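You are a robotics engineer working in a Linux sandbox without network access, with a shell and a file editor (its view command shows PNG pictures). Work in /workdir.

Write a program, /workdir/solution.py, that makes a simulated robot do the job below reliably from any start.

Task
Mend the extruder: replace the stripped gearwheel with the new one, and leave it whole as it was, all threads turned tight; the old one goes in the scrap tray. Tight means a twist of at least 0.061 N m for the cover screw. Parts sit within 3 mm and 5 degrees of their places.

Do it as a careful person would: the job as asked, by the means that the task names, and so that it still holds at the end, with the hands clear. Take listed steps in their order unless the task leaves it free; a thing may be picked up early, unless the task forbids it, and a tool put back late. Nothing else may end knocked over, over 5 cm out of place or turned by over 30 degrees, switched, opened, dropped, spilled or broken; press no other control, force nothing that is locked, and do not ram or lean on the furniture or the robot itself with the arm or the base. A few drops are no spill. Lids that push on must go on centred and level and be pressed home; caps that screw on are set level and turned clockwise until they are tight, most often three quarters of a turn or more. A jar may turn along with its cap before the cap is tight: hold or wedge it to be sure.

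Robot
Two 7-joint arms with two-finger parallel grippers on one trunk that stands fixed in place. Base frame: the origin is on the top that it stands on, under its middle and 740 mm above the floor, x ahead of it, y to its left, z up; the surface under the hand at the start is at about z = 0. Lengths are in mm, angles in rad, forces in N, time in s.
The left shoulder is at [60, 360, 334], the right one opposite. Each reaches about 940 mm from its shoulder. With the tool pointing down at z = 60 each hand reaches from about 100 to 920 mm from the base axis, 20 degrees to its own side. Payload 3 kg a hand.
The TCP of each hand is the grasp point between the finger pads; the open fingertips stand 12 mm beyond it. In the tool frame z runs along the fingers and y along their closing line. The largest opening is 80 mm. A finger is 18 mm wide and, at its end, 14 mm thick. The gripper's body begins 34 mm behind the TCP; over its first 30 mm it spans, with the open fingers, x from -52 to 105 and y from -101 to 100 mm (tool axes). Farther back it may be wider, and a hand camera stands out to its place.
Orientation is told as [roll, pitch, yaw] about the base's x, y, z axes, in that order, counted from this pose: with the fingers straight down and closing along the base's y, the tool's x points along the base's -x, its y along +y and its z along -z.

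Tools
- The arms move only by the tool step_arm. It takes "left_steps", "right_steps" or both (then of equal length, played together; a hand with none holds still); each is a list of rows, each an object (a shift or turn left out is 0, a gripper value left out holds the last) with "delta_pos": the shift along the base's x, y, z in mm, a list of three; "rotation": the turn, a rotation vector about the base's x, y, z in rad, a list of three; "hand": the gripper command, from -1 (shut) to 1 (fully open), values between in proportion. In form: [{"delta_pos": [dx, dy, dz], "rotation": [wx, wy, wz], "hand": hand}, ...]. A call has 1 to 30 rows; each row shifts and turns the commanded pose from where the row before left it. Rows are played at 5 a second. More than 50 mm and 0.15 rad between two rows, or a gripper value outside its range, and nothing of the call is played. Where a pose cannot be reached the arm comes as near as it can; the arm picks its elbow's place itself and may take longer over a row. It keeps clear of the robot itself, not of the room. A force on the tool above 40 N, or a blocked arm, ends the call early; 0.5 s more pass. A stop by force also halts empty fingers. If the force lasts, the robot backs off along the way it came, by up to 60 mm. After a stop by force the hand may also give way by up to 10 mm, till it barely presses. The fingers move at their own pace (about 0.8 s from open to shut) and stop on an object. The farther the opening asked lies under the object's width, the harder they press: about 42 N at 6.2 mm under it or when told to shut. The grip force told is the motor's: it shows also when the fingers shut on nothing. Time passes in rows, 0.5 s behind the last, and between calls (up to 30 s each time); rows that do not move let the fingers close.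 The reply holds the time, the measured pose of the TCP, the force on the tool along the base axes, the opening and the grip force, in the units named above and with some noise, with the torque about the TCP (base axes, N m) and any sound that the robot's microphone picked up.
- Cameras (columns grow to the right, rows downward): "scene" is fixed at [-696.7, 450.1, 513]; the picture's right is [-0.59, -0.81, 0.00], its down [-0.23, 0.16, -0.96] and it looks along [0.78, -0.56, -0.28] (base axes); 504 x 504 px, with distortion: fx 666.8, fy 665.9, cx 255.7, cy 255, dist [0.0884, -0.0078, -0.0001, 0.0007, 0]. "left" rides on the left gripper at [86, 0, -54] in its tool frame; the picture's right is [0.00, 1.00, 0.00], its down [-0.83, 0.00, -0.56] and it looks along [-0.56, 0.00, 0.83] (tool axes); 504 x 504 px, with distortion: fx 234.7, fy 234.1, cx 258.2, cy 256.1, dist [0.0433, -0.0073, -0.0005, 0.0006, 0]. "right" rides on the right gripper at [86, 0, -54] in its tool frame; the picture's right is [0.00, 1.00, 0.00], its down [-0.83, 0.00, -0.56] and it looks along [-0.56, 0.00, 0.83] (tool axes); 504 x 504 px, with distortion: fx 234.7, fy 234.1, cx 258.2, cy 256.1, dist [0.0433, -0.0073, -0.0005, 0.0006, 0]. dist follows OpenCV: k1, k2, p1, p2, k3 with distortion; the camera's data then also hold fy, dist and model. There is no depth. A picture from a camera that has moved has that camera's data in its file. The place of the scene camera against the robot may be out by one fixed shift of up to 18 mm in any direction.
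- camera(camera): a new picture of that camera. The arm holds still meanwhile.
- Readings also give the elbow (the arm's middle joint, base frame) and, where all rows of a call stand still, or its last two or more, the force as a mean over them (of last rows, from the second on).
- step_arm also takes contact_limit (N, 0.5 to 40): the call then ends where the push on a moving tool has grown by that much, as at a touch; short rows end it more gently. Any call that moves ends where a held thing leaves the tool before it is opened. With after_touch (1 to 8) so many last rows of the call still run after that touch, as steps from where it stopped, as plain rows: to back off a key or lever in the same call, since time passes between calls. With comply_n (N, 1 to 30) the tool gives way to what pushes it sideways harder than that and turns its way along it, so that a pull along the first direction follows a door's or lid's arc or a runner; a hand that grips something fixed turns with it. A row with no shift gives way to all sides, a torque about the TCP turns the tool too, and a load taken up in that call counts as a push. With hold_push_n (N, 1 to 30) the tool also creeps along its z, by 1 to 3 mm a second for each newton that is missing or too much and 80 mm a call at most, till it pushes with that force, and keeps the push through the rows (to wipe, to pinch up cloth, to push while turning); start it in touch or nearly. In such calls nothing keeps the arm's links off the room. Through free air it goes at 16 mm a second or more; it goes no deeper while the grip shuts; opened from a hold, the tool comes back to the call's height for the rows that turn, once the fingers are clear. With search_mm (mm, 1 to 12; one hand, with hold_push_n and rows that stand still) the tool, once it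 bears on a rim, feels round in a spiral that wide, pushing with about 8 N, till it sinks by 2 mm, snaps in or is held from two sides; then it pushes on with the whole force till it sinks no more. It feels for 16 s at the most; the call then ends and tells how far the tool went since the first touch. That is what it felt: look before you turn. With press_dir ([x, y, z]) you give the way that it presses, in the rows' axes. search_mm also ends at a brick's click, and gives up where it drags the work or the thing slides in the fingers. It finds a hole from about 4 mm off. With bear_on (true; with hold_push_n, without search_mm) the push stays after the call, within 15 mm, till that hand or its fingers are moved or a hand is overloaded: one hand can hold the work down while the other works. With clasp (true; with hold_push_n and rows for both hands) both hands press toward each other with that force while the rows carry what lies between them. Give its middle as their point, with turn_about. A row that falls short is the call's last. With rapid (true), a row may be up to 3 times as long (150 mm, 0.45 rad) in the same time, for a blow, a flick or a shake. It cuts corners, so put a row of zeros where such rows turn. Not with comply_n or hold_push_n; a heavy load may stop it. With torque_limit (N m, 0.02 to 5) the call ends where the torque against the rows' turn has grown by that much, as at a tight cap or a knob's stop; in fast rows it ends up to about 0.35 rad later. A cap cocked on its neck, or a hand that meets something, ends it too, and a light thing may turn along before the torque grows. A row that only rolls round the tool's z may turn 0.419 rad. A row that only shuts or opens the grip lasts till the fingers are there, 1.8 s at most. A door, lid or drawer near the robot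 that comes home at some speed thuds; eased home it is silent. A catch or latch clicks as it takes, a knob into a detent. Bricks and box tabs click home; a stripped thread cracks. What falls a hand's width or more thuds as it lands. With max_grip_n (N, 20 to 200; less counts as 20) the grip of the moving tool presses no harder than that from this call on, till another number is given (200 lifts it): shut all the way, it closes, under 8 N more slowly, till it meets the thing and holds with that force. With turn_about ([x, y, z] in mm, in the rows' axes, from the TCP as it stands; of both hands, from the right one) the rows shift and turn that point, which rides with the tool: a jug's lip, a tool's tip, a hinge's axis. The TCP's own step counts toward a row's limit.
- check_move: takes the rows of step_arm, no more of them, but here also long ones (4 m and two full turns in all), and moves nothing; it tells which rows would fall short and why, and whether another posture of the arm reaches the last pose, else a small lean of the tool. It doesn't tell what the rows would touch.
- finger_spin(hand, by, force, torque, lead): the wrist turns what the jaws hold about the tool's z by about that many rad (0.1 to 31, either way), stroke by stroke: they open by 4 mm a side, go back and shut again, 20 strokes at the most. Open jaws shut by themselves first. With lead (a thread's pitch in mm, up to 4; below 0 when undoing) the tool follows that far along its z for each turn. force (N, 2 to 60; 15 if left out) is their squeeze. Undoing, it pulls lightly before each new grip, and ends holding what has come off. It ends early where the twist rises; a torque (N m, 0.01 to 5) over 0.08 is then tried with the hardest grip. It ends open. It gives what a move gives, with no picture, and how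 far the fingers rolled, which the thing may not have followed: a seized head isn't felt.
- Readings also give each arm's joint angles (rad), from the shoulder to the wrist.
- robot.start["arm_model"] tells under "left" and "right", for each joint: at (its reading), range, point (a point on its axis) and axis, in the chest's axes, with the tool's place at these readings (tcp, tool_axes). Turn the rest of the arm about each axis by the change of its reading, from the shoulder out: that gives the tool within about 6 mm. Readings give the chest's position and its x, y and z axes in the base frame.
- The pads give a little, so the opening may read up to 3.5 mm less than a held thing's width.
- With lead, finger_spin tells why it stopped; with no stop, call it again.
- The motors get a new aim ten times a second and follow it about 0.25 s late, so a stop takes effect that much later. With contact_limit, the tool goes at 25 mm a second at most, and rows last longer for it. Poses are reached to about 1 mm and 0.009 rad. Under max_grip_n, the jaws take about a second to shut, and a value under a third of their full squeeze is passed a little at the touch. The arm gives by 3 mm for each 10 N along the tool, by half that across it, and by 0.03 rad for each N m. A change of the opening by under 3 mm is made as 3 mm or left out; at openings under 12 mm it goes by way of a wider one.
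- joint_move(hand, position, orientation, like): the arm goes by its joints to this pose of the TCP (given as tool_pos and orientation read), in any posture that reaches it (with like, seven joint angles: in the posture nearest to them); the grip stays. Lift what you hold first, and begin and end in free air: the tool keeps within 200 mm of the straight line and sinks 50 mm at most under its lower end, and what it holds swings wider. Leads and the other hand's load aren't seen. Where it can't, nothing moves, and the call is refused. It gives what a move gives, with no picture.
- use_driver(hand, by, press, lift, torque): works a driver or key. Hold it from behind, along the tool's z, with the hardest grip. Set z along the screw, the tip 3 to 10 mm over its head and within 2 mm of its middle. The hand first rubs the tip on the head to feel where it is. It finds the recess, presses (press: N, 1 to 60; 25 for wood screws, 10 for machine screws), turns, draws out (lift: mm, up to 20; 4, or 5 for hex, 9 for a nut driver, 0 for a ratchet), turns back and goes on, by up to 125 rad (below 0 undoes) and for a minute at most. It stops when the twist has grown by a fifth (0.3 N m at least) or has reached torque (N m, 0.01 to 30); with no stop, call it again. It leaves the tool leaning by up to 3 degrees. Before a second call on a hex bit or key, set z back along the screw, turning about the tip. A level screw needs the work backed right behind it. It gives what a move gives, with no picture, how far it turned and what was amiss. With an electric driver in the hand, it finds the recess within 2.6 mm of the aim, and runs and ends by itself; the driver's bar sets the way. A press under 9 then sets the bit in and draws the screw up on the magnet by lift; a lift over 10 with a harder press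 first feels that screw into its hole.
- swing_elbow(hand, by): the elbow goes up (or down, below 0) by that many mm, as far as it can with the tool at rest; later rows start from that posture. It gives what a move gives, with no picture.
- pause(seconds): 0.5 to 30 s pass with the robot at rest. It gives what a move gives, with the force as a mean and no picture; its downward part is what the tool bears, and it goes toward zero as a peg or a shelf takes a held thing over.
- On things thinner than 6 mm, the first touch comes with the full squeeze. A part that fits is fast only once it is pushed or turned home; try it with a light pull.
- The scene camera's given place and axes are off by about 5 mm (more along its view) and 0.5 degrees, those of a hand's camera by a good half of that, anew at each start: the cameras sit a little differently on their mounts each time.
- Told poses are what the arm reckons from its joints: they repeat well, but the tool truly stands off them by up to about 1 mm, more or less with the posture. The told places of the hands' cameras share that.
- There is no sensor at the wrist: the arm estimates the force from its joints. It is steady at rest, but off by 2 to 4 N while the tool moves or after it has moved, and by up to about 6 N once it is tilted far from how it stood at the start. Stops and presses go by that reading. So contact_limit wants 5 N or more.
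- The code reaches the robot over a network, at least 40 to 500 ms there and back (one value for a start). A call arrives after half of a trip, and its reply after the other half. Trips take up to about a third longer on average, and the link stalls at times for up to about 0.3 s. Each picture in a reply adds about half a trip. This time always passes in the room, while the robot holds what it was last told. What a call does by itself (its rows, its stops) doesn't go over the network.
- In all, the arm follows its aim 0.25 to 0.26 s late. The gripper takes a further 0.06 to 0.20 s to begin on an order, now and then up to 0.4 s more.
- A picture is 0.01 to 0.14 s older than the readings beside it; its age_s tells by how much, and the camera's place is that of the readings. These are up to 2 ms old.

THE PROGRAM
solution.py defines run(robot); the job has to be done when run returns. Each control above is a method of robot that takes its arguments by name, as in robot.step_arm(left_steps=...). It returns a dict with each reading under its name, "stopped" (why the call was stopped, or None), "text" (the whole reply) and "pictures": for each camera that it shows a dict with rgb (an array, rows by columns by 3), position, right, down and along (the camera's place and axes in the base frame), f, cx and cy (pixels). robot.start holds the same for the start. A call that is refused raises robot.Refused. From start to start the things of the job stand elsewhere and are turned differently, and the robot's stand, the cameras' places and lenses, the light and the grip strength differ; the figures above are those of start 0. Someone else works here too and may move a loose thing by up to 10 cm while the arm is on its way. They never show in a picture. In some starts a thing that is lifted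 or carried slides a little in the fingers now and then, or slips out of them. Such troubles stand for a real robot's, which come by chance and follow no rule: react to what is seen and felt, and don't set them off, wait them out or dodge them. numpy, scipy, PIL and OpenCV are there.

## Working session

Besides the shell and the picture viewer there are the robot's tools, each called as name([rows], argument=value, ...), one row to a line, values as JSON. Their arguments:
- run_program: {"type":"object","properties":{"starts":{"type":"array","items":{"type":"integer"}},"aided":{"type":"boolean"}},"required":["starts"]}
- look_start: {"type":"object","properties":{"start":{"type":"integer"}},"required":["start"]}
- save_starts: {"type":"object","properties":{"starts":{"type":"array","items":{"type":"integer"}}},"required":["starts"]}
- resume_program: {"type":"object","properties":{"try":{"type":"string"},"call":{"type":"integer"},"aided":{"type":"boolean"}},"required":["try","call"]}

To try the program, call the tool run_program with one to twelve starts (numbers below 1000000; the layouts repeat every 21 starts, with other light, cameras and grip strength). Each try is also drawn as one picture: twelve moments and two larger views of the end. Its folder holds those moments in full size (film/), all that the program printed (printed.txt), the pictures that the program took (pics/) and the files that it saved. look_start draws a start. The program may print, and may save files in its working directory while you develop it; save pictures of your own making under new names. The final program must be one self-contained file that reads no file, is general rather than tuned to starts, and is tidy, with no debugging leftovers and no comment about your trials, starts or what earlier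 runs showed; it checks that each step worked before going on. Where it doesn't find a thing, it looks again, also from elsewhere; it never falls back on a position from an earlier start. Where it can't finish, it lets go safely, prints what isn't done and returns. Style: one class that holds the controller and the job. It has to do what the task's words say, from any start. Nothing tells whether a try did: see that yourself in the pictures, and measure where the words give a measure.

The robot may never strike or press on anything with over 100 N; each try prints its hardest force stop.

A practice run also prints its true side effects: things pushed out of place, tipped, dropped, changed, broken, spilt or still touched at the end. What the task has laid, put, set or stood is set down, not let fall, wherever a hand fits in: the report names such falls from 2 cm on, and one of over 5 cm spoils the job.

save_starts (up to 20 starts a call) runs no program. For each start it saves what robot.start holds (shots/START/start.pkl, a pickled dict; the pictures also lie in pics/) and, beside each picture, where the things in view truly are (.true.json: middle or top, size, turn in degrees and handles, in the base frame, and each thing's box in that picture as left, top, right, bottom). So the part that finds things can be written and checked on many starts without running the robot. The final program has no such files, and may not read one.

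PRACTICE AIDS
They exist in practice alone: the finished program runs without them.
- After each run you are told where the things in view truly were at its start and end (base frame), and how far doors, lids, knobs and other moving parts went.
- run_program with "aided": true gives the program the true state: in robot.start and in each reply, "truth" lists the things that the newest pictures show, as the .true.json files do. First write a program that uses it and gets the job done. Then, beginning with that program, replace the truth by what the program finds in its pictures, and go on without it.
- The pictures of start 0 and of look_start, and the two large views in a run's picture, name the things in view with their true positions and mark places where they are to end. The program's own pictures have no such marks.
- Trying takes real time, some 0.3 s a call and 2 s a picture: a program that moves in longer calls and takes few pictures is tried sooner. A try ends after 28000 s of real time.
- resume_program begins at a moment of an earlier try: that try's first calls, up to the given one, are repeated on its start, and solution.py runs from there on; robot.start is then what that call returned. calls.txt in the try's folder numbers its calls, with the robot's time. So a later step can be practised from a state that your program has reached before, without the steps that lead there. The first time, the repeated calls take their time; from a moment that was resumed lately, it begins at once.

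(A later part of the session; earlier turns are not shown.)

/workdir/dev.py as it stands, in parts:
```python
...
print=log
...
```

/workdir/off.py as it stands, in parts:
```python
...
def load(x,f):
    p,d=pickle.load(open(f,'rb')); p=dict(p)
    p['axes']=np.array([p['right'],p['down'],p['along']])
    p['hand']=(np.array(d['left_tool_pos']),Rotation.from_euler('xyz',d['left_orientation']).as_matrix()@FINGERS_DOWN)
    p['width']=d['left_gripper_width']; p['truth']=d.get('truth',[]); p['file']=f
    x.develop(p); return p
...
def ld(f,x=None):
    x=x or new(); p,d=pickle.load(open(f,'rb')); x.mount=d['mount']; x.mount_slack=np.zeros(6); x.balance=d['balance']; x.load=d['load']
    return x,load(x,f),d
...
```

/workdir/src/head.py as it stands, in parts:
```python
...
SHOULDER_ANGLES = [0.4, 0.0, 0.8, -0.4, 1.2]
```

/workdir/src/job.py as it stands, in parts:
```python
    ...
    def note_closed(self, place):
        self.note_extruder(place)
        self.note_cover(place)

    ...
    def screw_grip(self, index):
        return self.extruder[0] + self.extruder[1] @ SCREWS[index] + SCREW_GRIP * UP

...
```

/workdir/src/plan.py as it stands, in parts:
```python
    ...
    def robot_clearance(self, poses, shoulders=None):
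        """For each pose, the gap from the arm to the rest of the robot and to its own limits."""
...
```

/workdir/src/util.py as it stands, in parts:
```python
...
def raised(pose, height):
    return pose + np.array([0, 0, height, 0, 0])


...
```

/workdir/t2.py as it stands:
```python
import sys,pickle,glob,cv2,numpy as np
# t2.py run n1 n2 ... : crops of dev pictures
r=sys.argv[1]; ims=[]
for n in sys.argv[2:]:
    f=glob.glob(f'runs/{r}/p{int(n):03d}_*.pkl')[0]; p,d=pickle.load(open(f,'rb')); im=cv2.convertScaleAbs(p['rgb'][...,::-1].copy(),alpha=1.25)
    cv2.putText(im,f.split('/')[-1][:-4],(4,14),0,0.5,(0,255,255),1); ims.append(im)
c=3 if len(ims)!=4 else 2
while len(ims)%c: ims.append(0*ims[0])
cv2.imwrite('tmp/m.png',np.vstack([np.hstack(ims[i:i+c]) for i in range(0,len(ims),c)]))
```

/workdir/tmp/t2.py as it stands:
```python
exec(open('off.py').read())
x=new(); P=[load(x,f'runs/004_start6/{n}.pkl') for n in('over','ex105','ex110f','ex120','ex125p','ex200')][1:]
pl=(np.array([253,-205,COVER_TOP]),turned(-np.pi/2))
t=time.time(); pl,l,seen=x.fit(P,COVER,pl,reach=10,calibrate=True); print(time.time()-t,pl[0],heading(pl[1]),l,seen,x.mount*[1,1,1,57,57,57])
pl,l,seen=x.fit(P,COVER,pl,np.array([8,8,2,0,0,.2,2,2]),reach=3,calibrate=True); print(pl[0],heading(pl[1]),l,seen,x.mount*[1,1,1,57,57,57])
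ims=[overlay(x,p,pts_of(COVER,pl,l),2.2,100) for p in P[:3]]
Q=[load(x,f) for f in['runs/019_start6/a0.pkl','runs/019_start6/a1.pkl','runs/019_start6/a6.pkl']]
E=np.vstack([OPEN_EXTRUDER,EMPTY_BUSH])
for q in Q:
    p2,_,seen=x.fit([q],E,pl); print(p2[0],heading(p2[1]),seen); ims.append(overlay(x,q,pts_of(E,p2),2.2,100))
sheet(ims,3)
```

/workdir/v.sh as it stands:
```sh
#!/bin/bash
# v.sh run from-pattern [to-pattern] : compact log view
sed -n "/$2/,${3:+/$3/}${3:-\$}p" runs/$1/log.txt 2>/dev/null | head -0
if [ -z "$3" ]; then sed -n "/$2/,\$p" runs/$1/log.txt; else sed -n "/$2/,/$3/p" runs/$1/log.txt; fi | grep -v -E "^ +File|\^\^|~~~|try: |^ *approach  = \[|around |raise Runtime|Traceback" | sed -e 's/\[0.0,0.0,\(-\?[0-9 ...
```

View /workdir/tmp/m.png

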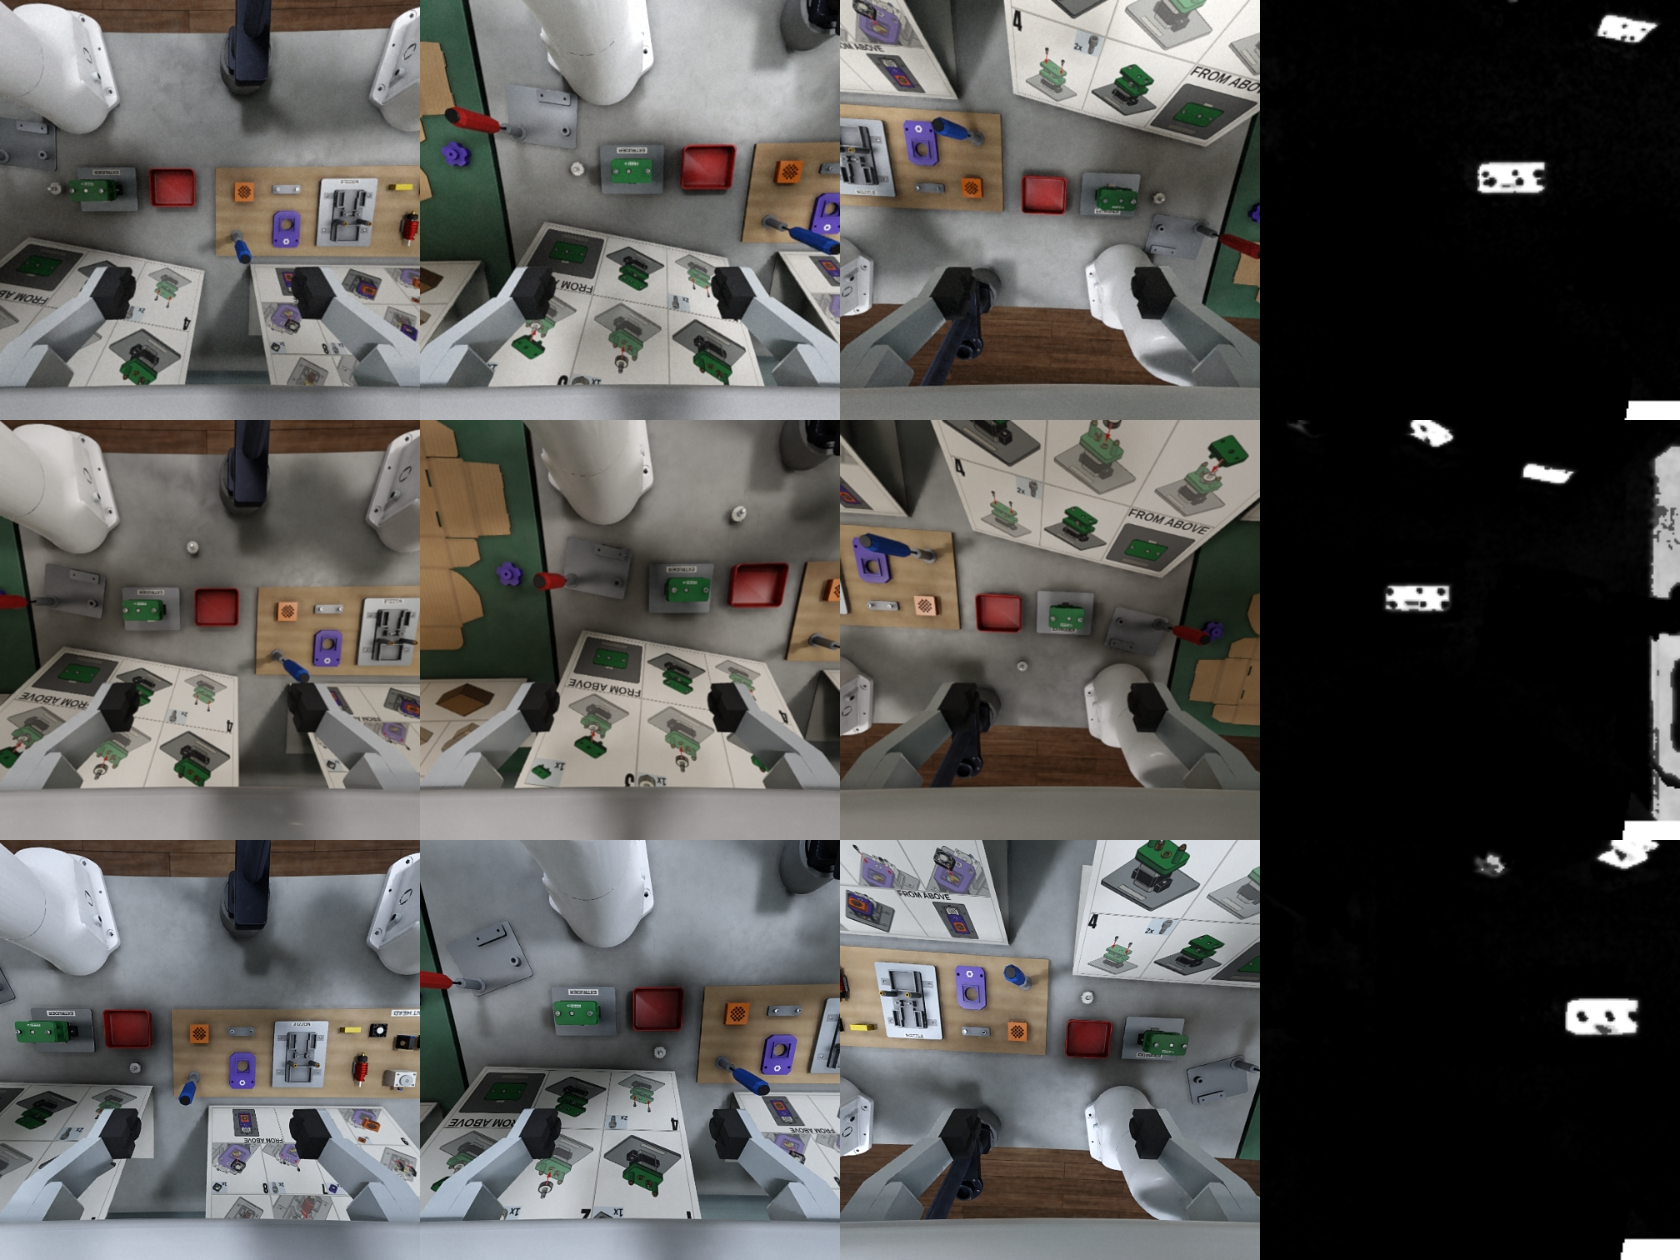

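```bash
cd /workdir && W=190 ./v.sh 037_start44 '> find_ex' '> take_off' | tail -22; echo ...;  W=190 ./v.sh 037_start44 '> lift_off' '> scrap'; echo ...; W=190 ./v.sh 037_start44 '> put_on_cover' | head -40
```

```text
fit = (<[254.0,-404.0,78.3] 90.0> [0.69,0.58,0.75,0.82,0.6]) 
fit = (<[254.0,-404.1,78.3] -90.0> [0.85,0.72,0.89,0.97,0.71]) 
search = <[254.0,-404.1,78.3] -90.0> 
pic9 t=45.2 [252.8,-393.8,136.2,-4.59,0] w=79.9
pic10 t=48.6 [261.8,-402.9,164.7,-2.99,0] w=79.9
pic11 t=51.9 [254.4,-402.5,137.4,-1.59,-0.2] w=79.9
pic12 t=56.7 [264.4,-404.3,136.3,0,0] w=79.9
pic13 t=59.5 [283.8,-391.9,128.6,0.41,0.4] w=79.9
fit = (<[253.6,-404.7,78.3] -90.3> [0.74,0.66,0.67,0.8,0.97]) 
fit = (<[253.6,-404.6,78.3] 89.7> [0.59,0.51,0.54,0.64,0.82]) 
fit = (<[253.6,-404.6,78.3] -90.1> [0.74,0.67,0.67,0.8,0.97,0.85,0.72,0.88,0.96,0.64]) 
> shift_extruder t=59.5 (<[257.6,-376.6,78.3] -90.1>)
> grip_cover t=59.5 
approach = None 
pic14 t=74.5 [253.2,-404.7,101.2,-3.13,0] w=79.9
fit = (<[253.2,-405.2,78.3] -89.5> [0.52]) 
lower ([253.22,-405.19,75.8,-3.13,0]) = -0.00 
hold = True 
grip_cover = True 
pic15 t=87.4 [247.0,-375.6,136.7,-3.19,0] w=79.9 cov[257,-376,70]y-90t0 scr[257,-349,75]y-90t0 scr[257,-403,75]y-90t0 old[257,-381,62]y-90t0 bod[257,-376,37]y-90t0
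fit = (<[258.1,-375.9,78.3] -89.9> [0.64]) 
> take_off_cover t=87.4 
...
> lift_off_cover t=311.8 
> grip_cover t=311.8 
! t=315.4 check_move {'left hand would fall short': "row 12, 13 (row 12: the arm would meet the robot's body; short by 7.0 mm and 0.035 rad; no clear posture reaches the last pose from here;
! t=315.4 check_move {'left hand would fall short': "row 12, 13 (row 12: the arm would meet the robot's body; short by 8.0 mm and 0.035 rad; no clear posture reaches the last pose from here;
approach = None 
pic23 t=320.1 [258.4,-375.0,101.4,-3.14,0] w=79.9
fit = (<[258.1,-375.2,78.3] -89.7> [0.43]) 
lower ([258.07,-375.15,75.8,-3.14,0]) = 0.00 
hold = True 
grip_cover = True 
pic24 t=328.0 [258.5,-374.9,104.1,-3.13,0] w=69.3 cov[258,-375,99]y-90t0 scr[258,-348,104]y-142t0 scr[258,-402,104]y-19t0
fit = (<[257.9,-375.1,107.0] [-0.2,0,-89.5]> [0.17]) 
fit = (<[258.8,-375.0,107.6] [-0.5,0.1,-89.6]> [0.17]) 
fit = (<[261.6,-375.9,96.7] [-0.2,-7.5,-90.5]> [0.09]) 
fit = (<[260.9,-375.9,92.4] [-4.1,0.3,-89.2]> [0.12]) 
fit = (<[258.5,-374.9,78.3] -90.2> [0.47]) 
fit = (<[259.2,-371.7,106.3] -90.0> [0.02]) 
cover_has_sunk () = False 
lift_off_cover = True 
> set_aside t=328.0 
pic25 t=334.9 [142.6,-184.4,37.9,-2.34,0] w=69.3 cov[142,-185,33]y-45t0 scr[123,-165,38]y-97t0 scr[161,-203,38]y26t0
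fit = (<[142.6,-184.8,40.8] [-0.2,-0.4,-44.7]> [0.47]) 
fit = (<[142.8,-184.7,41.0] [-0.2,-0.3,-45.1]> [0.46]) 
fit = (<[142.7,-184.8,40.9] [-0.2,-0.2,-45.2]> [0.46]) 
fit = (<[140.6,-186.0,27.3] [5.2,10.6,-43.0]> [0.09]) 
! t=340.4 step_arm {'stopped': "stopped in row 17 (left hand): touch"} [142.9, -185.1, 12.7] [0.9, -0.6, 0.1]
lower ([142.62,-184.4,13.49,-2.34,0.01] 8 12) = -0.79 
set_aside = <[142.9,-185.5,15.6] [-0.4,-0.4,-44.3]> cpu 3
> scrap_old_gear t=342.7 
...
> put_on_cover t=468.7 
pic49 t=471.5 [280.0,-370.8,107.0,0.21,0.2] w=37.1
fit = (<[258.3,-374.4,78.3] -90.0> [0.74]) 
> find_cover t=471.5 
pic50 t=474.7 [164.1,-180.3,70.9,0.21,0.2] w=37.1
pic51 t=479.0 [145.2,-195.8,73.5,-1.39,0] w=37.1
fit = (<[142.9,-185.2,15.8] [-0.3,-0.5,-44.6]> [0.98,0.83]) 
fit = (<[142.9,-185.1,15.8] [0.4,0.5,135.5]> [0.82,0.66]) 
> grip_cover t=479.0 
approach = None 
pic52 t=484.2 [143.0,-184.9,39.6,-2.34,0] w=79.9
fit = (<[143.3,-185.4,15.8] [-0.3,-0.5,-44.1]> [0.68]) 
lower ([143.25,-185.36,13.33,-2.34,0]) = -0.13 
hold = True 
grip_cover = True 
pic53 t=489.8 [142.9,-185.4,33.5,-2.33,0] w=69.3 cov[142,-186,28]y-44t0 scr[123,-166,33]y-97t0 scr[162,-204,34]y27t0
fit = (<[142.8,-185.6,36.6] [-0.2,-0.5,-44.3]> [0.43]) 
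fit = (<[143.9,-184.5,37.6] [0.1,-0.7,-44.5]> [0.44]) 
fit = (<[145.4,-183.4,29.3] [-13.3,9.1,-43.7]> [0.11]) 
fit = (<[141.5,-186.3,23.7] [4.8,9.9,-42.7]> [0.09]) 
cover_has_sunk () = False 
pic54 t=494.1 [257.9,-374.6,103.0,-3.12,0] w=69.3 cov[257,-375,97]y-89t1 scr[257,-347,102]y-142t1 scr[258,-401,103]y-18t1
fit = (<[257.9,-374.9,106.0] [0,-0.4,-89.2]> [0.21]) 
fit = (<[257.9,-374.9,106.0] [0,-0.1,-89.3]> [0.21]) 
fit = (<[256.6,-375.0,105.2] [-0.4,0,-89.2]> [0.21]) 
fit = (<[259.9,-375.1,90.8] [-3.8,0,-89.0]> [0.12]) 
> feel_home t=495.3 
lower ([258.28,-374.12,75.25,-3.13,0] 2 9) = 0.75 
feel_home = True 
> tighten_screws t=503.8 
> turn_screw t=503.8 (0 -6.50)
pic55 t=514.7 [258.6,-347.3,111.1,-1.94,0] w=60.1 new[263,-350,77]y175t1 cov[258,-348,86]y-22t1 scr[234,-338,96]y-79t2 scr[283,-358,96]y43t1 old[239,-226,20]y122t0 bod[259,-348,52]y-23t1 tra
fit = (<[258.0,-384.5,78.3] -97.0> [0.11]) 
pic56 t=516.2 [254.1,-384.2,134.4,-1.99,0] w=60.1 new[259,-387,100]y172t1 cov[254,-384,109]y-25t1 scr[230,-373,119]y-82t2 scr[278,-396,119]y39t1 bod[254,-385,75]y-26t1
fit = (<[253.6,-374.3,78.3] -76.4> [0.06]) 
> survey t=516.2 
pic57 t=520.3 [289.7,-60.9,382.8,0.01,0.45] w=35.8 new[282,-95,150]y-95t34 cov[282,-105,154]y86t29 scr[278,-106,193]y105t11 scr[284,-84,172]y158t36 bod[280,-81,121]y86t36
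pic58 t=522.6 [299.9,-299.5,345.7,0.01,0.35] w=15.8 new[295,-60,85]y-62t18 cov[301,-61,93]y141t16 scr[232,-168,3]y109t78 scr[281,-43,99]y167t7 bod[281,-69,56]y101t7
pic59 t=528.5 [260.1,-179.8,380.6,-3.09,0.35] w=15.8
fit = (<[396.6,-552.0,78.3] 88.4> [0,0.4,0]) 
```

```bash
cd /workdir && W=190 ./v.sh 037_start63 '> lift_off' | grep -v "^fit = .*\[0\.[0-2]" | head -80
```

```text
> lift_off_cover t=274.9 
> grip_cover t=274.9 
pic16 t=282.1 [253.4,-304.3,103.4,-1.56,-0.2] w=56.1
fit = (<[253.1,-304.0,78.3] -89.7> [0.75]) 
lower ([253.09,-303.98,77.35,-1.57,-0.2]) = 0.45 
hold = True 
grip_cover = True 
pic17 t=290.5 [252.6,-304.0,105.9,-1.56,-0.2] w=39.3 cov[253,-304,98]y-90t0 scr[253,-278,103]y3t0 scr[253,-331,103]y31t0
fit = (<[253.3,-304.6,106.2] [0.5,-0.1,-89.5]> [0.31]) 
fit = (<[253.2,-304.6,106.2] [0.9,-0.3,-89.3]> [0.31]) 
fit = (<[253.2,-302.9,78.3] -89.7> [0.75]) 
fit = (<[253.0,-303.9,106.3] -89.8> [0]) 
cover_has_sunk () = False 
lift_off_cover = True 
> set_aside t=290.5 
! t=298.1 step_arm {'stopped': 'stopped in row 17 (left hand): the held thing left the tool; the commanded pose is now the measured one'} [154.7, -47.0, 43.9] [2.4, -1.5, 0.3]
approach = None 
> find_cover t=301.2 
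pic18 t=303.9 [170.2,-62.2,70.7,-0.8,0.2] w=56.6 cov[185,-52,9]y-62t2 scr[172,-28,13]y53t2 scr[197,-76,14]y37t2
pic19 t=306.5 [159.9,-68.1,70.8,-1.4,0.2] w=56.6
> survey t=306.5 
pic20 t=310.1 [289.7,-60.3,380.5,0,0.45] w=56.6
pic21 t=312.8 [300.0,-300.3,344.4,0,0.35] w=56.6
pic22 t=319.0 [260.1,-179.8,379.9,-3.1,0.35] w=56.6
fit = (<[251.7,-304.4,57.8] [-1.8,-9.5,89.1]> [0.42,0.45,0.53]) 
fit = (<[251.8,-304.4,58.0] [1.9,9.7,-91.0]> [0.41,0.44,0.53]) 
fit = (<[184.2,-51.6,16.9] [3.7,-2.0,-62.0]> [0.8,0.71,0.82]) 
fit = (<[184.2,-51.7,16.8] [-3.8,1.5,118.0]> [0.65,0.56,0.7]) 
search = <[184.2,-51.6,16.9] [3.7,-2.0,-62.0]> 
pic23 t=324.9 [163.9,-41.4,71.7,-3.6,0.2] w=56.6
pic24 t=329.3 [180.6,-60.9,75.6,-2.0,0] w=56.6
fit = (<[184.2,-51.6,16.8] [2.8,-0.8,-62.3]> [0.87,0.82]) 
fit = (<[184.1,-51.6,16.7] [-3.0,0.8,117.7]> [0.7,0.64]) 
> grip_cover t=329.3 
pic25 t=333.3 [184.1,-52.5,40.7,-1.09,0] w=56.6
fit = (<[184.5,-51.7,16.8] [2.8,-0.8,-62.1]> [0.78]) 
! t=336.3 step_arm {'stopped': "stopped in row 5 (left hand): touch"} [184.2, -51.8, 21.2] [0.1, -0.6, 1.4]
lower ([184.49,-51.68,14.32,-1.08,0]) = 6.88 
approach = None 
grip_cover = False 
> find_cover t=339.9 
pic26 t=341.6 [196.4,-69.8,72.2,-1.0,0.19] w=79.9
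pic27 t=345.5 [175.6,-57.1,74.1,-2.6,0] w=79.9
fit = (<[184.4,-51.4,17.1] [3.2,-1.0,-62.2]> [0.89,0.7]) 
fit = (<[184.3,-51.3,17.1] [-3.2,1.0,117.8]> [0.75,0.57]) 
> grip_cover t=345.5 
pic28 t=350.6 [184.3,-50.8,40.6,-4.23,0] w=56.0
fit = (<[184.4,-51.8,17.1] [3.2,-0.9,-62.3]> [0.74]) 
! t=353.5 step_arm {'stopped': "stopped in row 5 (left hand): touch"} [184.6, -52.4, 21.2] [0.7, 0.2, 0.7]
lower ([184.42,-51.84,14.59,-4.23,0]) = 6.61 
approach = None 
grip_cover = False 
> find_cover t=357.1 
pic29 t=358.7 [173.6,-32.7,71.9,-4.2,0.2] w=79.9
pic30 t=362.6 [175.5,-57.4,74.7,-2.6,0] w=79.9
fit = (<[184.0,-51.8,16.9] [3.2,-1.0,-62.3]> [0.86,0.67]) 
fit = (<[184.0,-51.8,17.0] [-3.5,1.0,117.7]> [0.72,0.55]) 
> grip_cover t=362.6 
pic31 t=367.9 [183.5,-52.3,42.7,-4.23,0.3] w=56.0
fit = (<[184.4,-51.4,16.9] [3.2,-1.0,-62.5]> [0.74]) 
! t=370.8 step_arm {'stopped': "stopped in row 5 (left hand): touch"} [184.4, -51.9, 23.5] [0.6, 1.0, 3.9]
lower ([184.43,-51.36,16.57,-4.23,0.3]) = 6.93 
approach = None 
grip_cover = False 
> find_cover t=374.4 
pic32 t=376.3 [173.9,-32.7,71.5,-4.2,0.2] w=79.9
pic33 t=380.1 [175.9,-57.0,74.9,-2.6,0] w=79.9
fit = (<[184.4,-51.6,17.2] [2.9,-1.1,-62.3]> [0.86,0.67]) 
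fit = (<[184.4,-51.6,17.2] [-3.0,1.2,117.7]> [0.72,0.55]) 
> grip_cover t=380.1 
pic34 t=385.9 [184.6,-51.5,43.4,-1.08,-0.3] w=56.0
fit = (<[183.9,-50.6,17.1] [2.9,-1.2,-62.1]> [0.71]) 
! t=388.9 step_arm {'stopped': "stopped in row 5 (left hand): touch"} [184.6, -50.4, 23.6] [1.3, 1.4, 0.7]
lower ([183.88,-50.57,16.75,-1.08,-0.3]) = 6.85 
approach = None 
grip_cover = False 
> find_cover t=392.4 
pic35 t=394.6 [196.1,-68.7,72.0,-1.0,0.2] w=79.9
pic36 t=398.5 [174.6,-56.0,75.1,-2.6,0] w=79.9
fit = (<[184.1,-51.3,17.0] [3.0,-1.1,-62.1]> [0.88,0.73]) 
```

```bash
cd /workdir && W=190 ./v.sh 037_start61 '> tighten' | cut -c1-210 | grep -v "^fit = .*\[0\.[0-2]" | head -70; python3 t2.py 037_start63 19 23 24 25
```

```text
> tighten_screws t=510.6 
> turn_screw t=510.6 (0 -6.50)
pic44 t=523.3 [254.0,-278.7,114.1,0.55,0] w=16.2 cov[254,-305,70]y-88t0 scr[253,-278,80]y-13t0 scr[255,-332,80]y152t0
fit = (<[254.5,-305.5,78.3] -88.4> [0.78]) 
lower ([253.71,-278.49,96.7,0.55,0]) = -0.60 
[6.6 0.16][6.0 0.17][6.3 0.32][6.3 0.18][6.0 0.28][6.0 0.24][6.3 0.51][6.3 0.27] turn_screw = False 
pic45 t=605.6 [255.6,-305.3,137.6,-3.2,-0.19] w=16.2 cov[254,-304,70]y-89t0 scr[254,-278,75]y78t0
fit = (<[255.4,-304.9,78.3] -89.6> [0.92]) 
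screw_lifts = [0.3,4.5] 
> turn_screw t=605.6 (1 -6.50)
! t=607.0 check_move {'left hand would fall short': "row 13 (row 13: the arm would meet the robot's body; short by 0 mm and 0.192 rad; no clear posture reaches the last pose from here; it do
pic46 t=611.0 [256.2,-331.9,113.6,-2.0,0] w=16.2
fit = (<[254.8,-304.9,78.3] -89.4> [0.76]) 
lower ([255.11,-331.85,96.7,-2.0,0]) = -0.60 
[6.3 0.31][6.6 0.29][6.6 0.33][6.3 0.43][6.9 0.22][6.9 0.28][6.3 0.22][6.9 0.22][6.6 0.29][6.3 0.37][6.9 0.26][6.9 0.28][6.3 0.15][6.9 0.09][6.6 0.35][6.3 0.12][6.9 0.38][6.6 0.15][6.3 0.3][
turn_screw = False 
pic47 t=1019.5 [256.9,-304.0,138.1,-3.2,-0.2] w=15.9 new[250,-320,62]y100t0 cov[251,-315,70]y-91t0 scr[251,-288,75]y77t0 scr[250,-342,76]y-80t0 bod[250,-315,37]y-91t0
pic48 t=1022.2 [233.9,-303.3,134.0,-3.19,0.2] w=15.9
> survey t=1022.2 
pic49 t=1028.8 [290.1,-58.7,380.1,0.01,0.45] w=15.9
pic50 t=1032.0 [299.8,-299.9,344.2,0,0.35] w=15.9
pic51 t=1038.6 [259.9,-180.0,380.0,-3.1,0.35] w=15.9
fit = (<[250.9,-315.5,78.3] 89.2> [0.63,0.86,0.75]) 
fit = (<[250.9,-315.5,78.3] -90.8> [0.7,0.98,0.93]) 
search = <[250.9,-315.5,78.3] -90.8> 
pic52 t=1044.7 [254.8,-336.6,133.0,-1.39,0.2] w=15.9
fit = (<[250.5,-315.4,78.3] -90.7> [0.84]) 
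pic53 t=1049.0 [261.0,-315.6,136.8,0.01,0] w=15.9
fit = (<[250.8,-315.7,78.3] -90.5> [0.73]) 
screw_lifts = [0.3,1.0] 
> turn_screw t=1049.0 (1 -2.25)
! t=1050.5 check_move {'left hand would fall short': "row 11 (row 11: the arm would meet the robot's body; short by 19.0 mm and 0 rad; another posture of the arm reaches the last pose)"}
pic54 t=1056.6 [251.1,-342.3,114.4,-2.09,0] w=15.9
fit = (<[251.0,-315.5,78.3] -90.9> [0.77]) 
lower ([250.55,-342.46,93.3,-2.1,0]) = -0.30 
[6.0 0.08][6.9 0.27][6.6 0.21][6.6 0.3][6.3 0.47][6.3 0.15][6.3 0.19][6.3 0.15] ! t=1113.7 step_arm {'stopped': 'stopped in row 3 (left hand): the torque grew by the amount asked; the comman
[6.6 0.18] turn_screw = True 
> turn_screw t=1117.5 (0 -1.37)
! t=1118.5 check_move {'left hand would fall short': "row 13, 14, 15, 16, 17, 18 (row 13: the arm would meet the robot's body; short by 0 mm and 0.052 rad; another posture of the arm reaches
! t=1118.5 check_move {'left hand would fall short': "row 9, 10, 11 (row 9: the arm would meet the robot's body; short by 0 mm and 0.227 rad; another posture of the arm reaches the last pose
! t=1118.5 check_move {'left hand would fall short': "row 7, 8, 9, 10, 11, 12 (row 7: the arm would meet the robot's body; short by 11.0 mm and 0 rad; another posture of the arm reaches the 
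! t=1118.5 check_move {'left hand would fall short': "row 6, 7, 8 (row 6: the arm would meet the robot's body; short by 16.0 mm and 0 rad; another posture of the arm reaches the last pose)"}
pic55 t=1124.1 [251.7,-288.6,114.3,-1.49,0] w=16.8 new[250,-321,62]y98t0 cov[250,-315,70]y-94t0 scr[252,-289,75]y74t0 scr[249,-343,75]y-123t0 bod[250,-316,37]y-93t0
fit = (<[250.6,-316.2,78.3] -93.3> [0.54]) 
lower ([252.13,-289.22,92.6,-1.5,0]) = 0.30 
[6.0 0.11][6.3 0.05][6.3 0.13][6.3 0.07][6.0 -0.03][6.3 0.12][6.3 0.08][6.3 0.18][6.3 0.04][6.3 0.15][6.3 0.12] ! t=1187.2 step_arm {'stopped': 'stopped in row 2 (left hand): the torque grew
[6.3 0.23] turn_screw = True 
pic56 t=1195.0 [260.7,-316.0,136.5,0,0] w=16.5 new[250,-320,62]y98t0 cov[250,-314,70]y-94t0 scr[252,-288,75]y74t0 scr[248,-341,75]y-123t0 bod[250,-315,37]y-94t0
fit = (<[250.5,-315.2,78.3] -93.5> [0.69]) 
screw_lifts = [0.2,0.1] 
> shift_extruder t=1195.0 (<[253.4,-305.5,78.3] -89.9>)
> grip_cover t=1195.0 
! t=1196.9 check_move {'left hand would fall short': "row 10 (row 10: the arm would meet the robot's body; short by 26.0 mm and 0 rad; no clear posture reaches the last pose from here; it do
! t=1196.9 check_move {'left hand would fall short': "row 20, 21 (row 20: the arm would meet the robot's body; short by 4.0 mm and 0 rad; no clear posture reaches the last pose from here; it
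! t=1196.9 check_move {'left hand would fall short': "row 9, 10 (row 9: the arm would meet the robot's body; short by 4.0 mm and 0 rad; no clear posture reaches the last pose from here; it d
! t=1196.9 check_move {'left hand would fall short': "row 9, 10 (row 9: the arm would meet the robot's body; short by 13.0 mm and 0 rad; no clear posture reaches the last pose from here; it 
! t=1196.9 check_move {'left hand would fall short': "row 20, 21 (row 20: the arm would meet the robot's body; short by 13.0 mm and 0 rad; no clear posture reaches the last pose from here; i
! t=1196.9 check_move {'left hand would fall short': "row 20, 21 (row 20: the arm would meet the robot's body; short by 12.0 mm and 0 rad; no clear posture reaches the last pose from here; i
approach = None 
pic57 t=1207.1 [250.3,-314.9,101.7,-3.21,0] w=80.1
fit = (<[250.7,-314.7,78.3] -94.3> [0.54]) 
lower ([250.7,-314.75,75.8,-3.22,0]) = -0.10 
hold = True 
grip_cover = True 
pic58 t=1222.1 [232.4,-300.1,133.1,-3.41,0.2] w=80.1 new[253,-310,62]y101t0 cov[253,-305,70]y-91t0 scr[253,-278,75]y77t0 scr[252,-332,75]y-120t0 bod[253,-305,37]y-90t0
fit = (<[253.0,-305.7,78.3] -90.7> [0.95]) 
The extruder is mended.
> withdraw t=1222.1 
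mount [-0.74 -2.11 -3.44 0.06 -0.09 -0.15]
END 853 1225.4
```

View /workdir/tmp/m.png

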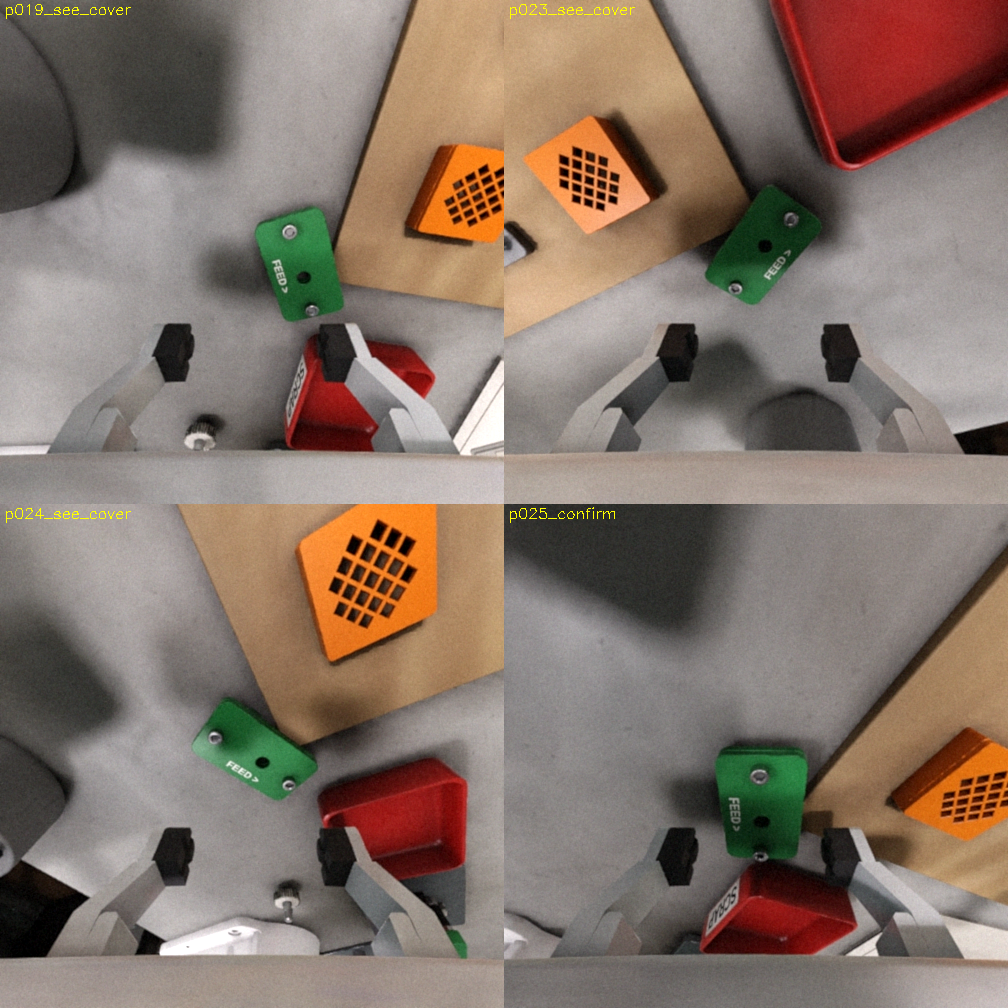

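```bash
cd /workdir && grep -n -A8 "turn_screw call .* (1 " runs/037_start61/log.txt | grep -v "fit\|lower" | cut -c1-330 | awk '{n=gsub(/\]\[/,"][");print n": "$0}' | head -40; for r in 037_start61 037_start63 037_start44; do grep -o "^ *\(\[[0-9.]* -\?[0-9.]*\]\)\+" runs/$r/log.txt | awk '{printf "%d ", gsub(/\[/,"[")}'; echo; done
```

```text
0: 35:  > turn_screw call 75 t=145.0 (1 6.60)
0: 36-    ! call 77 t=146.5 check_move {'left hand would fall short': "row 17, 18, 19, 27 (row 17: the arm would meet the robot's body; short by 22.0 mm and 0.0 rad; no clear posture reaches the last pose from here; it does with the tool t
0: 37-    ! call 78 t=146.5 check_move {'left hand would fall short': "row 17, 27 (row 17: the arm would meet the robot's body; short by 10.0 mm and 0.0 rad; no clear posture reaches the last pose from here; it does with the tool turned by
0: 38-    ! call 79 t=146.5 check_move {'left hand would fall short': "row 25 (row 25: the arm would meet the robot's body; short by 0.0 mm and 0.209 rad; no clear posture reaches the last pose from here; it does with the tool turned by [0
0: 39-    ! call 80 t=146.5 check_move {'left hand would fall short': "row 24 (row 24: the arm would meet the robot's body; short by 0.0 mm and 0.052 rad; no clear posture reaches the last pose from here; it does with the tool turned by [0
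0: 40-    pic11 call 83 t=155.6 [253.5,-332.7,114.1,-4.0,0.0] w=16.2
20: 43-[6.3 0.16][6.3 0.3][6.0 0.48][6.0 0.23][6.3 0.34][6.0 0.25][6.0 0.26][6.0 0.19][6.0 0.32][6.0 0.27][6.3 0.15][6.0 0.33][6.3 0.19][6.0 0.28][6.0 0.31][6.0 0.27][6.0 0.2][6.3 0.23][6.3 0.16][6.6 0.28][6.0 0.13]  turn_screw  = False 
0: --
0: 200:  > turn_screw call 346 t=605.6 (1 -6.50)
0: 201-    ! call 348 t=607.0 check_move {'left hand would fall short': "row 13 (row 13: the arm would meet the robot's body; short by 0.0 mm and 0.192 rad; no clear posture reaches the last pose from here; it does with the tool turned by [-
0: 202-    pic46 call 351 t=611.0 [256.2,-331.9,113.6,-2.0,0.0] w=16.2
32: 205-[6.3 0.31][6.6 0.29][6.6 0.33][6.3 0.43][6.9 0.22][6.9 0.28][6.3 0.22][6.9 0.22][6.6 0.29][6.3 0.37][6.9 0.26][6.9 0.28][6.3 0.15][6.9 0.09][6.6 0.35][6.3 0.12][6.9 0.38][6.6 0.15][6.3 0.3][6.9 0.17][6.9 0.2][6.3 0.32][6.3 0.16][6.9 0.3][6.9 0.32][6.3 0.43][6.9 0.29][6.9 0.42][6.0 0.13][6.9 0.49][6.9 0.27][6.0 0.04][6.6 0.22
0: 206-  turn_screw  = False 
0: 207-  approach  = [256.16,-304.93,137.26,-3.2,-0.2] 
0: 208-  pic47 call 704 t=1019.5 [256.9,-304.0,138.1,-3.2,-0.2] w=15.9 new[250,-320,62]y100t0 cov[251,-315,70]y-91t0 scr[251,-288,75]y77t0 scr[250,-342,76]y-80t0 bod[250,-315,37]y-91t0
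0: --
0: 230:  > turn_screw call 722 t=1049.0 (1 -2.25)
0: 231-    ! call 724 t=1050.5 check_move {'left hand would fall short': "row 11 (row 11: the arm would meet the robot's body; short by 19.0 mm and 0.0 rad; another posture of the arm reaches the last pose)"}
0: 232-    pic54 call 727 t=1056.6 [251.1,-342.3,114.4,-2.09,0.0] w=15.9
7: 235-[6.0 0.08][6.9 0.27][6.6 0.21][6.6 0.3][6.3 0.47][6.3 0.15][6.3 0.19][6.3 0.15]    ! call 764 t=1113.7 step_arm {'stopped': 'stopped in row 3 (left hand): the torque grew by the amount asked; the commanded pose is now the measured one'} [249.8, -341.9, 91.7] [-0.7, 1.6, 1.0]
0: 236-[6.6 0.18]  turn_screw  = True 
0: 237-  > turn_screw call 767 t=1117.5 (0 -1.37)
0: 238-    ! call 769 t=1118.5 check_move {'left hand would fall short': "row 13, 14, 15, 16, 17, 18 (row 13: the arm would meet the robot's body; short by 0.0 mm and 0.052 rad; another posture of the arm reaches the last pose)"}
9 21 8 86 8 1 11 1 
9 19 
20 9 
```

```bash
cd /workdir && grep -n "joint_move" runs/037_start61/log.txt | cut -c1-100; cat > t12.py <<'EOF'
exec(open('off.py').read())
x,p,d=ld(glob.glob('runs/037_start61/p046*')[0]); x.state=d; print(d['right_joint angles'],d['left_joint angles'])
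x.note_closed(d['extruder']); x.opening=16
P=np.array([[*x.screw_grip(1),yaw,0.] for yaw in np.arange(-4.6,-1.4,0.15)])
print(P[:,3])
for sh in [d['right_joint angles'][0]]+SHOULDER_ANGLES:
    print(sh,np.minimum(x.robot_clearance(P,[sh]),x.robot_clearance(raised(P,22),[sh])).round())
EOF
python3 t12.py; sed -n 201p runs/037_start61/log.txt; sed -n 36,39p runs/037_start61/log.txt
```

```text
1:    joint_move t=7.7 [0.367, -0.337, -1.915]
[0.351, -0.351, -1.887, 1.595, -0.056, 1.405, -0.763] [1.038, 0.815, 0.328, 1.464, -0.3, 0.911, -0.543]
[-4.6  -4.45 -4.3  -4.15 -4.   -3.85 -3.7  -3.55 -3.4  -3.25 -3.1  -2.95 -2.8  -2.65 -2.5  -2.35 -2.2  -2.05 -1.9  -1.75 -1.6  -1.45]
0.351 [ 2.  3.  7. 13. 21. 31. 38. 38. 38. 38. 38. 38. 38. 38. 38. 38. 35. 25. 16.  9.  4.  2.]
0.4 [ 2.  3.  7. 13. 21. 31. 40. 40. 40. 40. 40. 40. 40. 40. 40. 40. 35. 25. 16.  9.  4.  2.]
0.0 [ 2.  3.  7. 13. 17. 17. 17. 17. 17. 17. 17. 17. 17. 17. 17. 17. 17. 17. 16.  9.  4.  2.]
0.8 [ 2.  3.  7. 13. 21. 31. 42. 42. 42. 42. 42. 42. 42. 42. 42. 42. 35. 25. 16.  9.  4.  2.]
-0.4 [-5. -5. -5. -5. -5. -5. -5. -5. -5. -5. -5. -5. -5. -5. -5. -5. -5. -5. -5. -5. -5. -5.]
1.2 [ 2.  3.  7. 13. 17. 17. 17. 17. 17. 17. 17. 17. 17. 17. 17. 17. 17. 17. 16.  9.  4.  2.]
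    ! call 348 t=607.0 check_move {'left hand would fall short': "row 13 (row 13: the arm would meet the robot's body; short by 0.0 mm and 0.192 rad; no clear posture reaches the last pose from here; it does with the tool turned by [-
    ! call 77 t=146.5 check_move {'left hand would fall short': "row 17, 18, 19, 27 (row 17: the arm would meet the robot's body; short by 22.0 mm and 0.0 rad; no clear posture reaches the last pose from here; it does with the tool t
    ! call 78 t=146.5 check_move {'left hand would fall short': "row 17, 27 (row 17: the arm would meet the robot's body; short by 10.0 mm and 0.0 rad; no clear posture reaches the last pose from here; it does with the tool turned by
    ! call 79 t=146.5 check_move {'left hand would fall short': "row 25 (row 25: the arm would meet the robot's body; short by 0.0 mm and 0.209 rad; no clear posture reaches the last pose from here; it does with the tool turned by [0
    ! call 80 t=146.5 check_move {'left hand would fall short': "row 24 (row 24: the arm would meet the robot's body; short by 0.0 mm and 0.052 rad; no clear posture reaches the last pose from here; it does with the tool turned by [0
```

```bash
cd /workdir && sed -n '86,96p;346,368p' runs/037_start61/calls.txt | awk '{printf "%s:%s:%s ",$1,$2,substr($4,1,3)}'; echo; sed -n 205p runs/037_start61/log.txt | tail -c 420; python3 - <<'EOF'
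import pickle,glob
for n in (11,46,54):
    p,d=pickle.load(open(glob.glob(f'/workdir/runs/037_start61/p0{n}*')[0],'rb')); print(d['left_joint angles'],d['left_elbow'],d['yaw'])
EOF
```

```text
86:159.7:ste 87:161.0:ste 88:163.0:ste 89:164.7:ste 90:166.5:ste 91:167.7:ste 92:169.4:ste 93:170.7:ste 94:172.5:ste 95:173.9:ste 96:175.8:ste 346:605.8:cam 347:607.0:ste 348:607.5:che 349:608.0:che 350:611.0:ste 351:611.2:cam 352:612.6:ste 353:613.8:ste 354:614.8:ste 355:616.2:ste 356:617.1:ste 357:618.4:ste 358:619.4:ste 359:620.7:ste 360:621.7:ste 361:622.9:ste 362:623.8:ste 363:625.2:ste 364:626.2:ste 365:627.4:ste 366:628.5:ste 367:629.7:ste 368:630.7:ste 
4][6.9 0.28][6.6 0.44][6.0 0.29][7.2 0.08][6.9 0.37][6.3 0.17][6.6 0.15][6.9 0.23][6.0 0.23][6.3 0.26][6.9 0.33][6.9 0.25][6.3 0.21][6.6 0.22][6.9 0.2][6.3 0.22][6.9 0.26][6.9 0.25][6.0 0.35][6.9 0.21][6.9 0.35][6.0 0.16][6.0 0.31]    ! call 699 t=1013.0 step_arm {'stopped': 'stopped in row 1 (left hand): the held thing left the tool; the commanded pose is now the measured one'} [256.0, -330.4, 93.2] [0.2, 0.3, 0.2]
[0.908, 0.86, 0.508, 1.454, -0.473, 0.948, -2.452] [205.0, 109.1, 484.9] -3.9991853071795855
[1.038, 0.815, 0.328, 1.464, -0.3, 0.911, -0.543] [181.2, 102.0, 494.3] -1.9969999999999999
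[0.927, 0.892, 0.51, 1.396, -0.478, 0.979, -0.548] [202.0, 103.0, 475.9] -2.094
```

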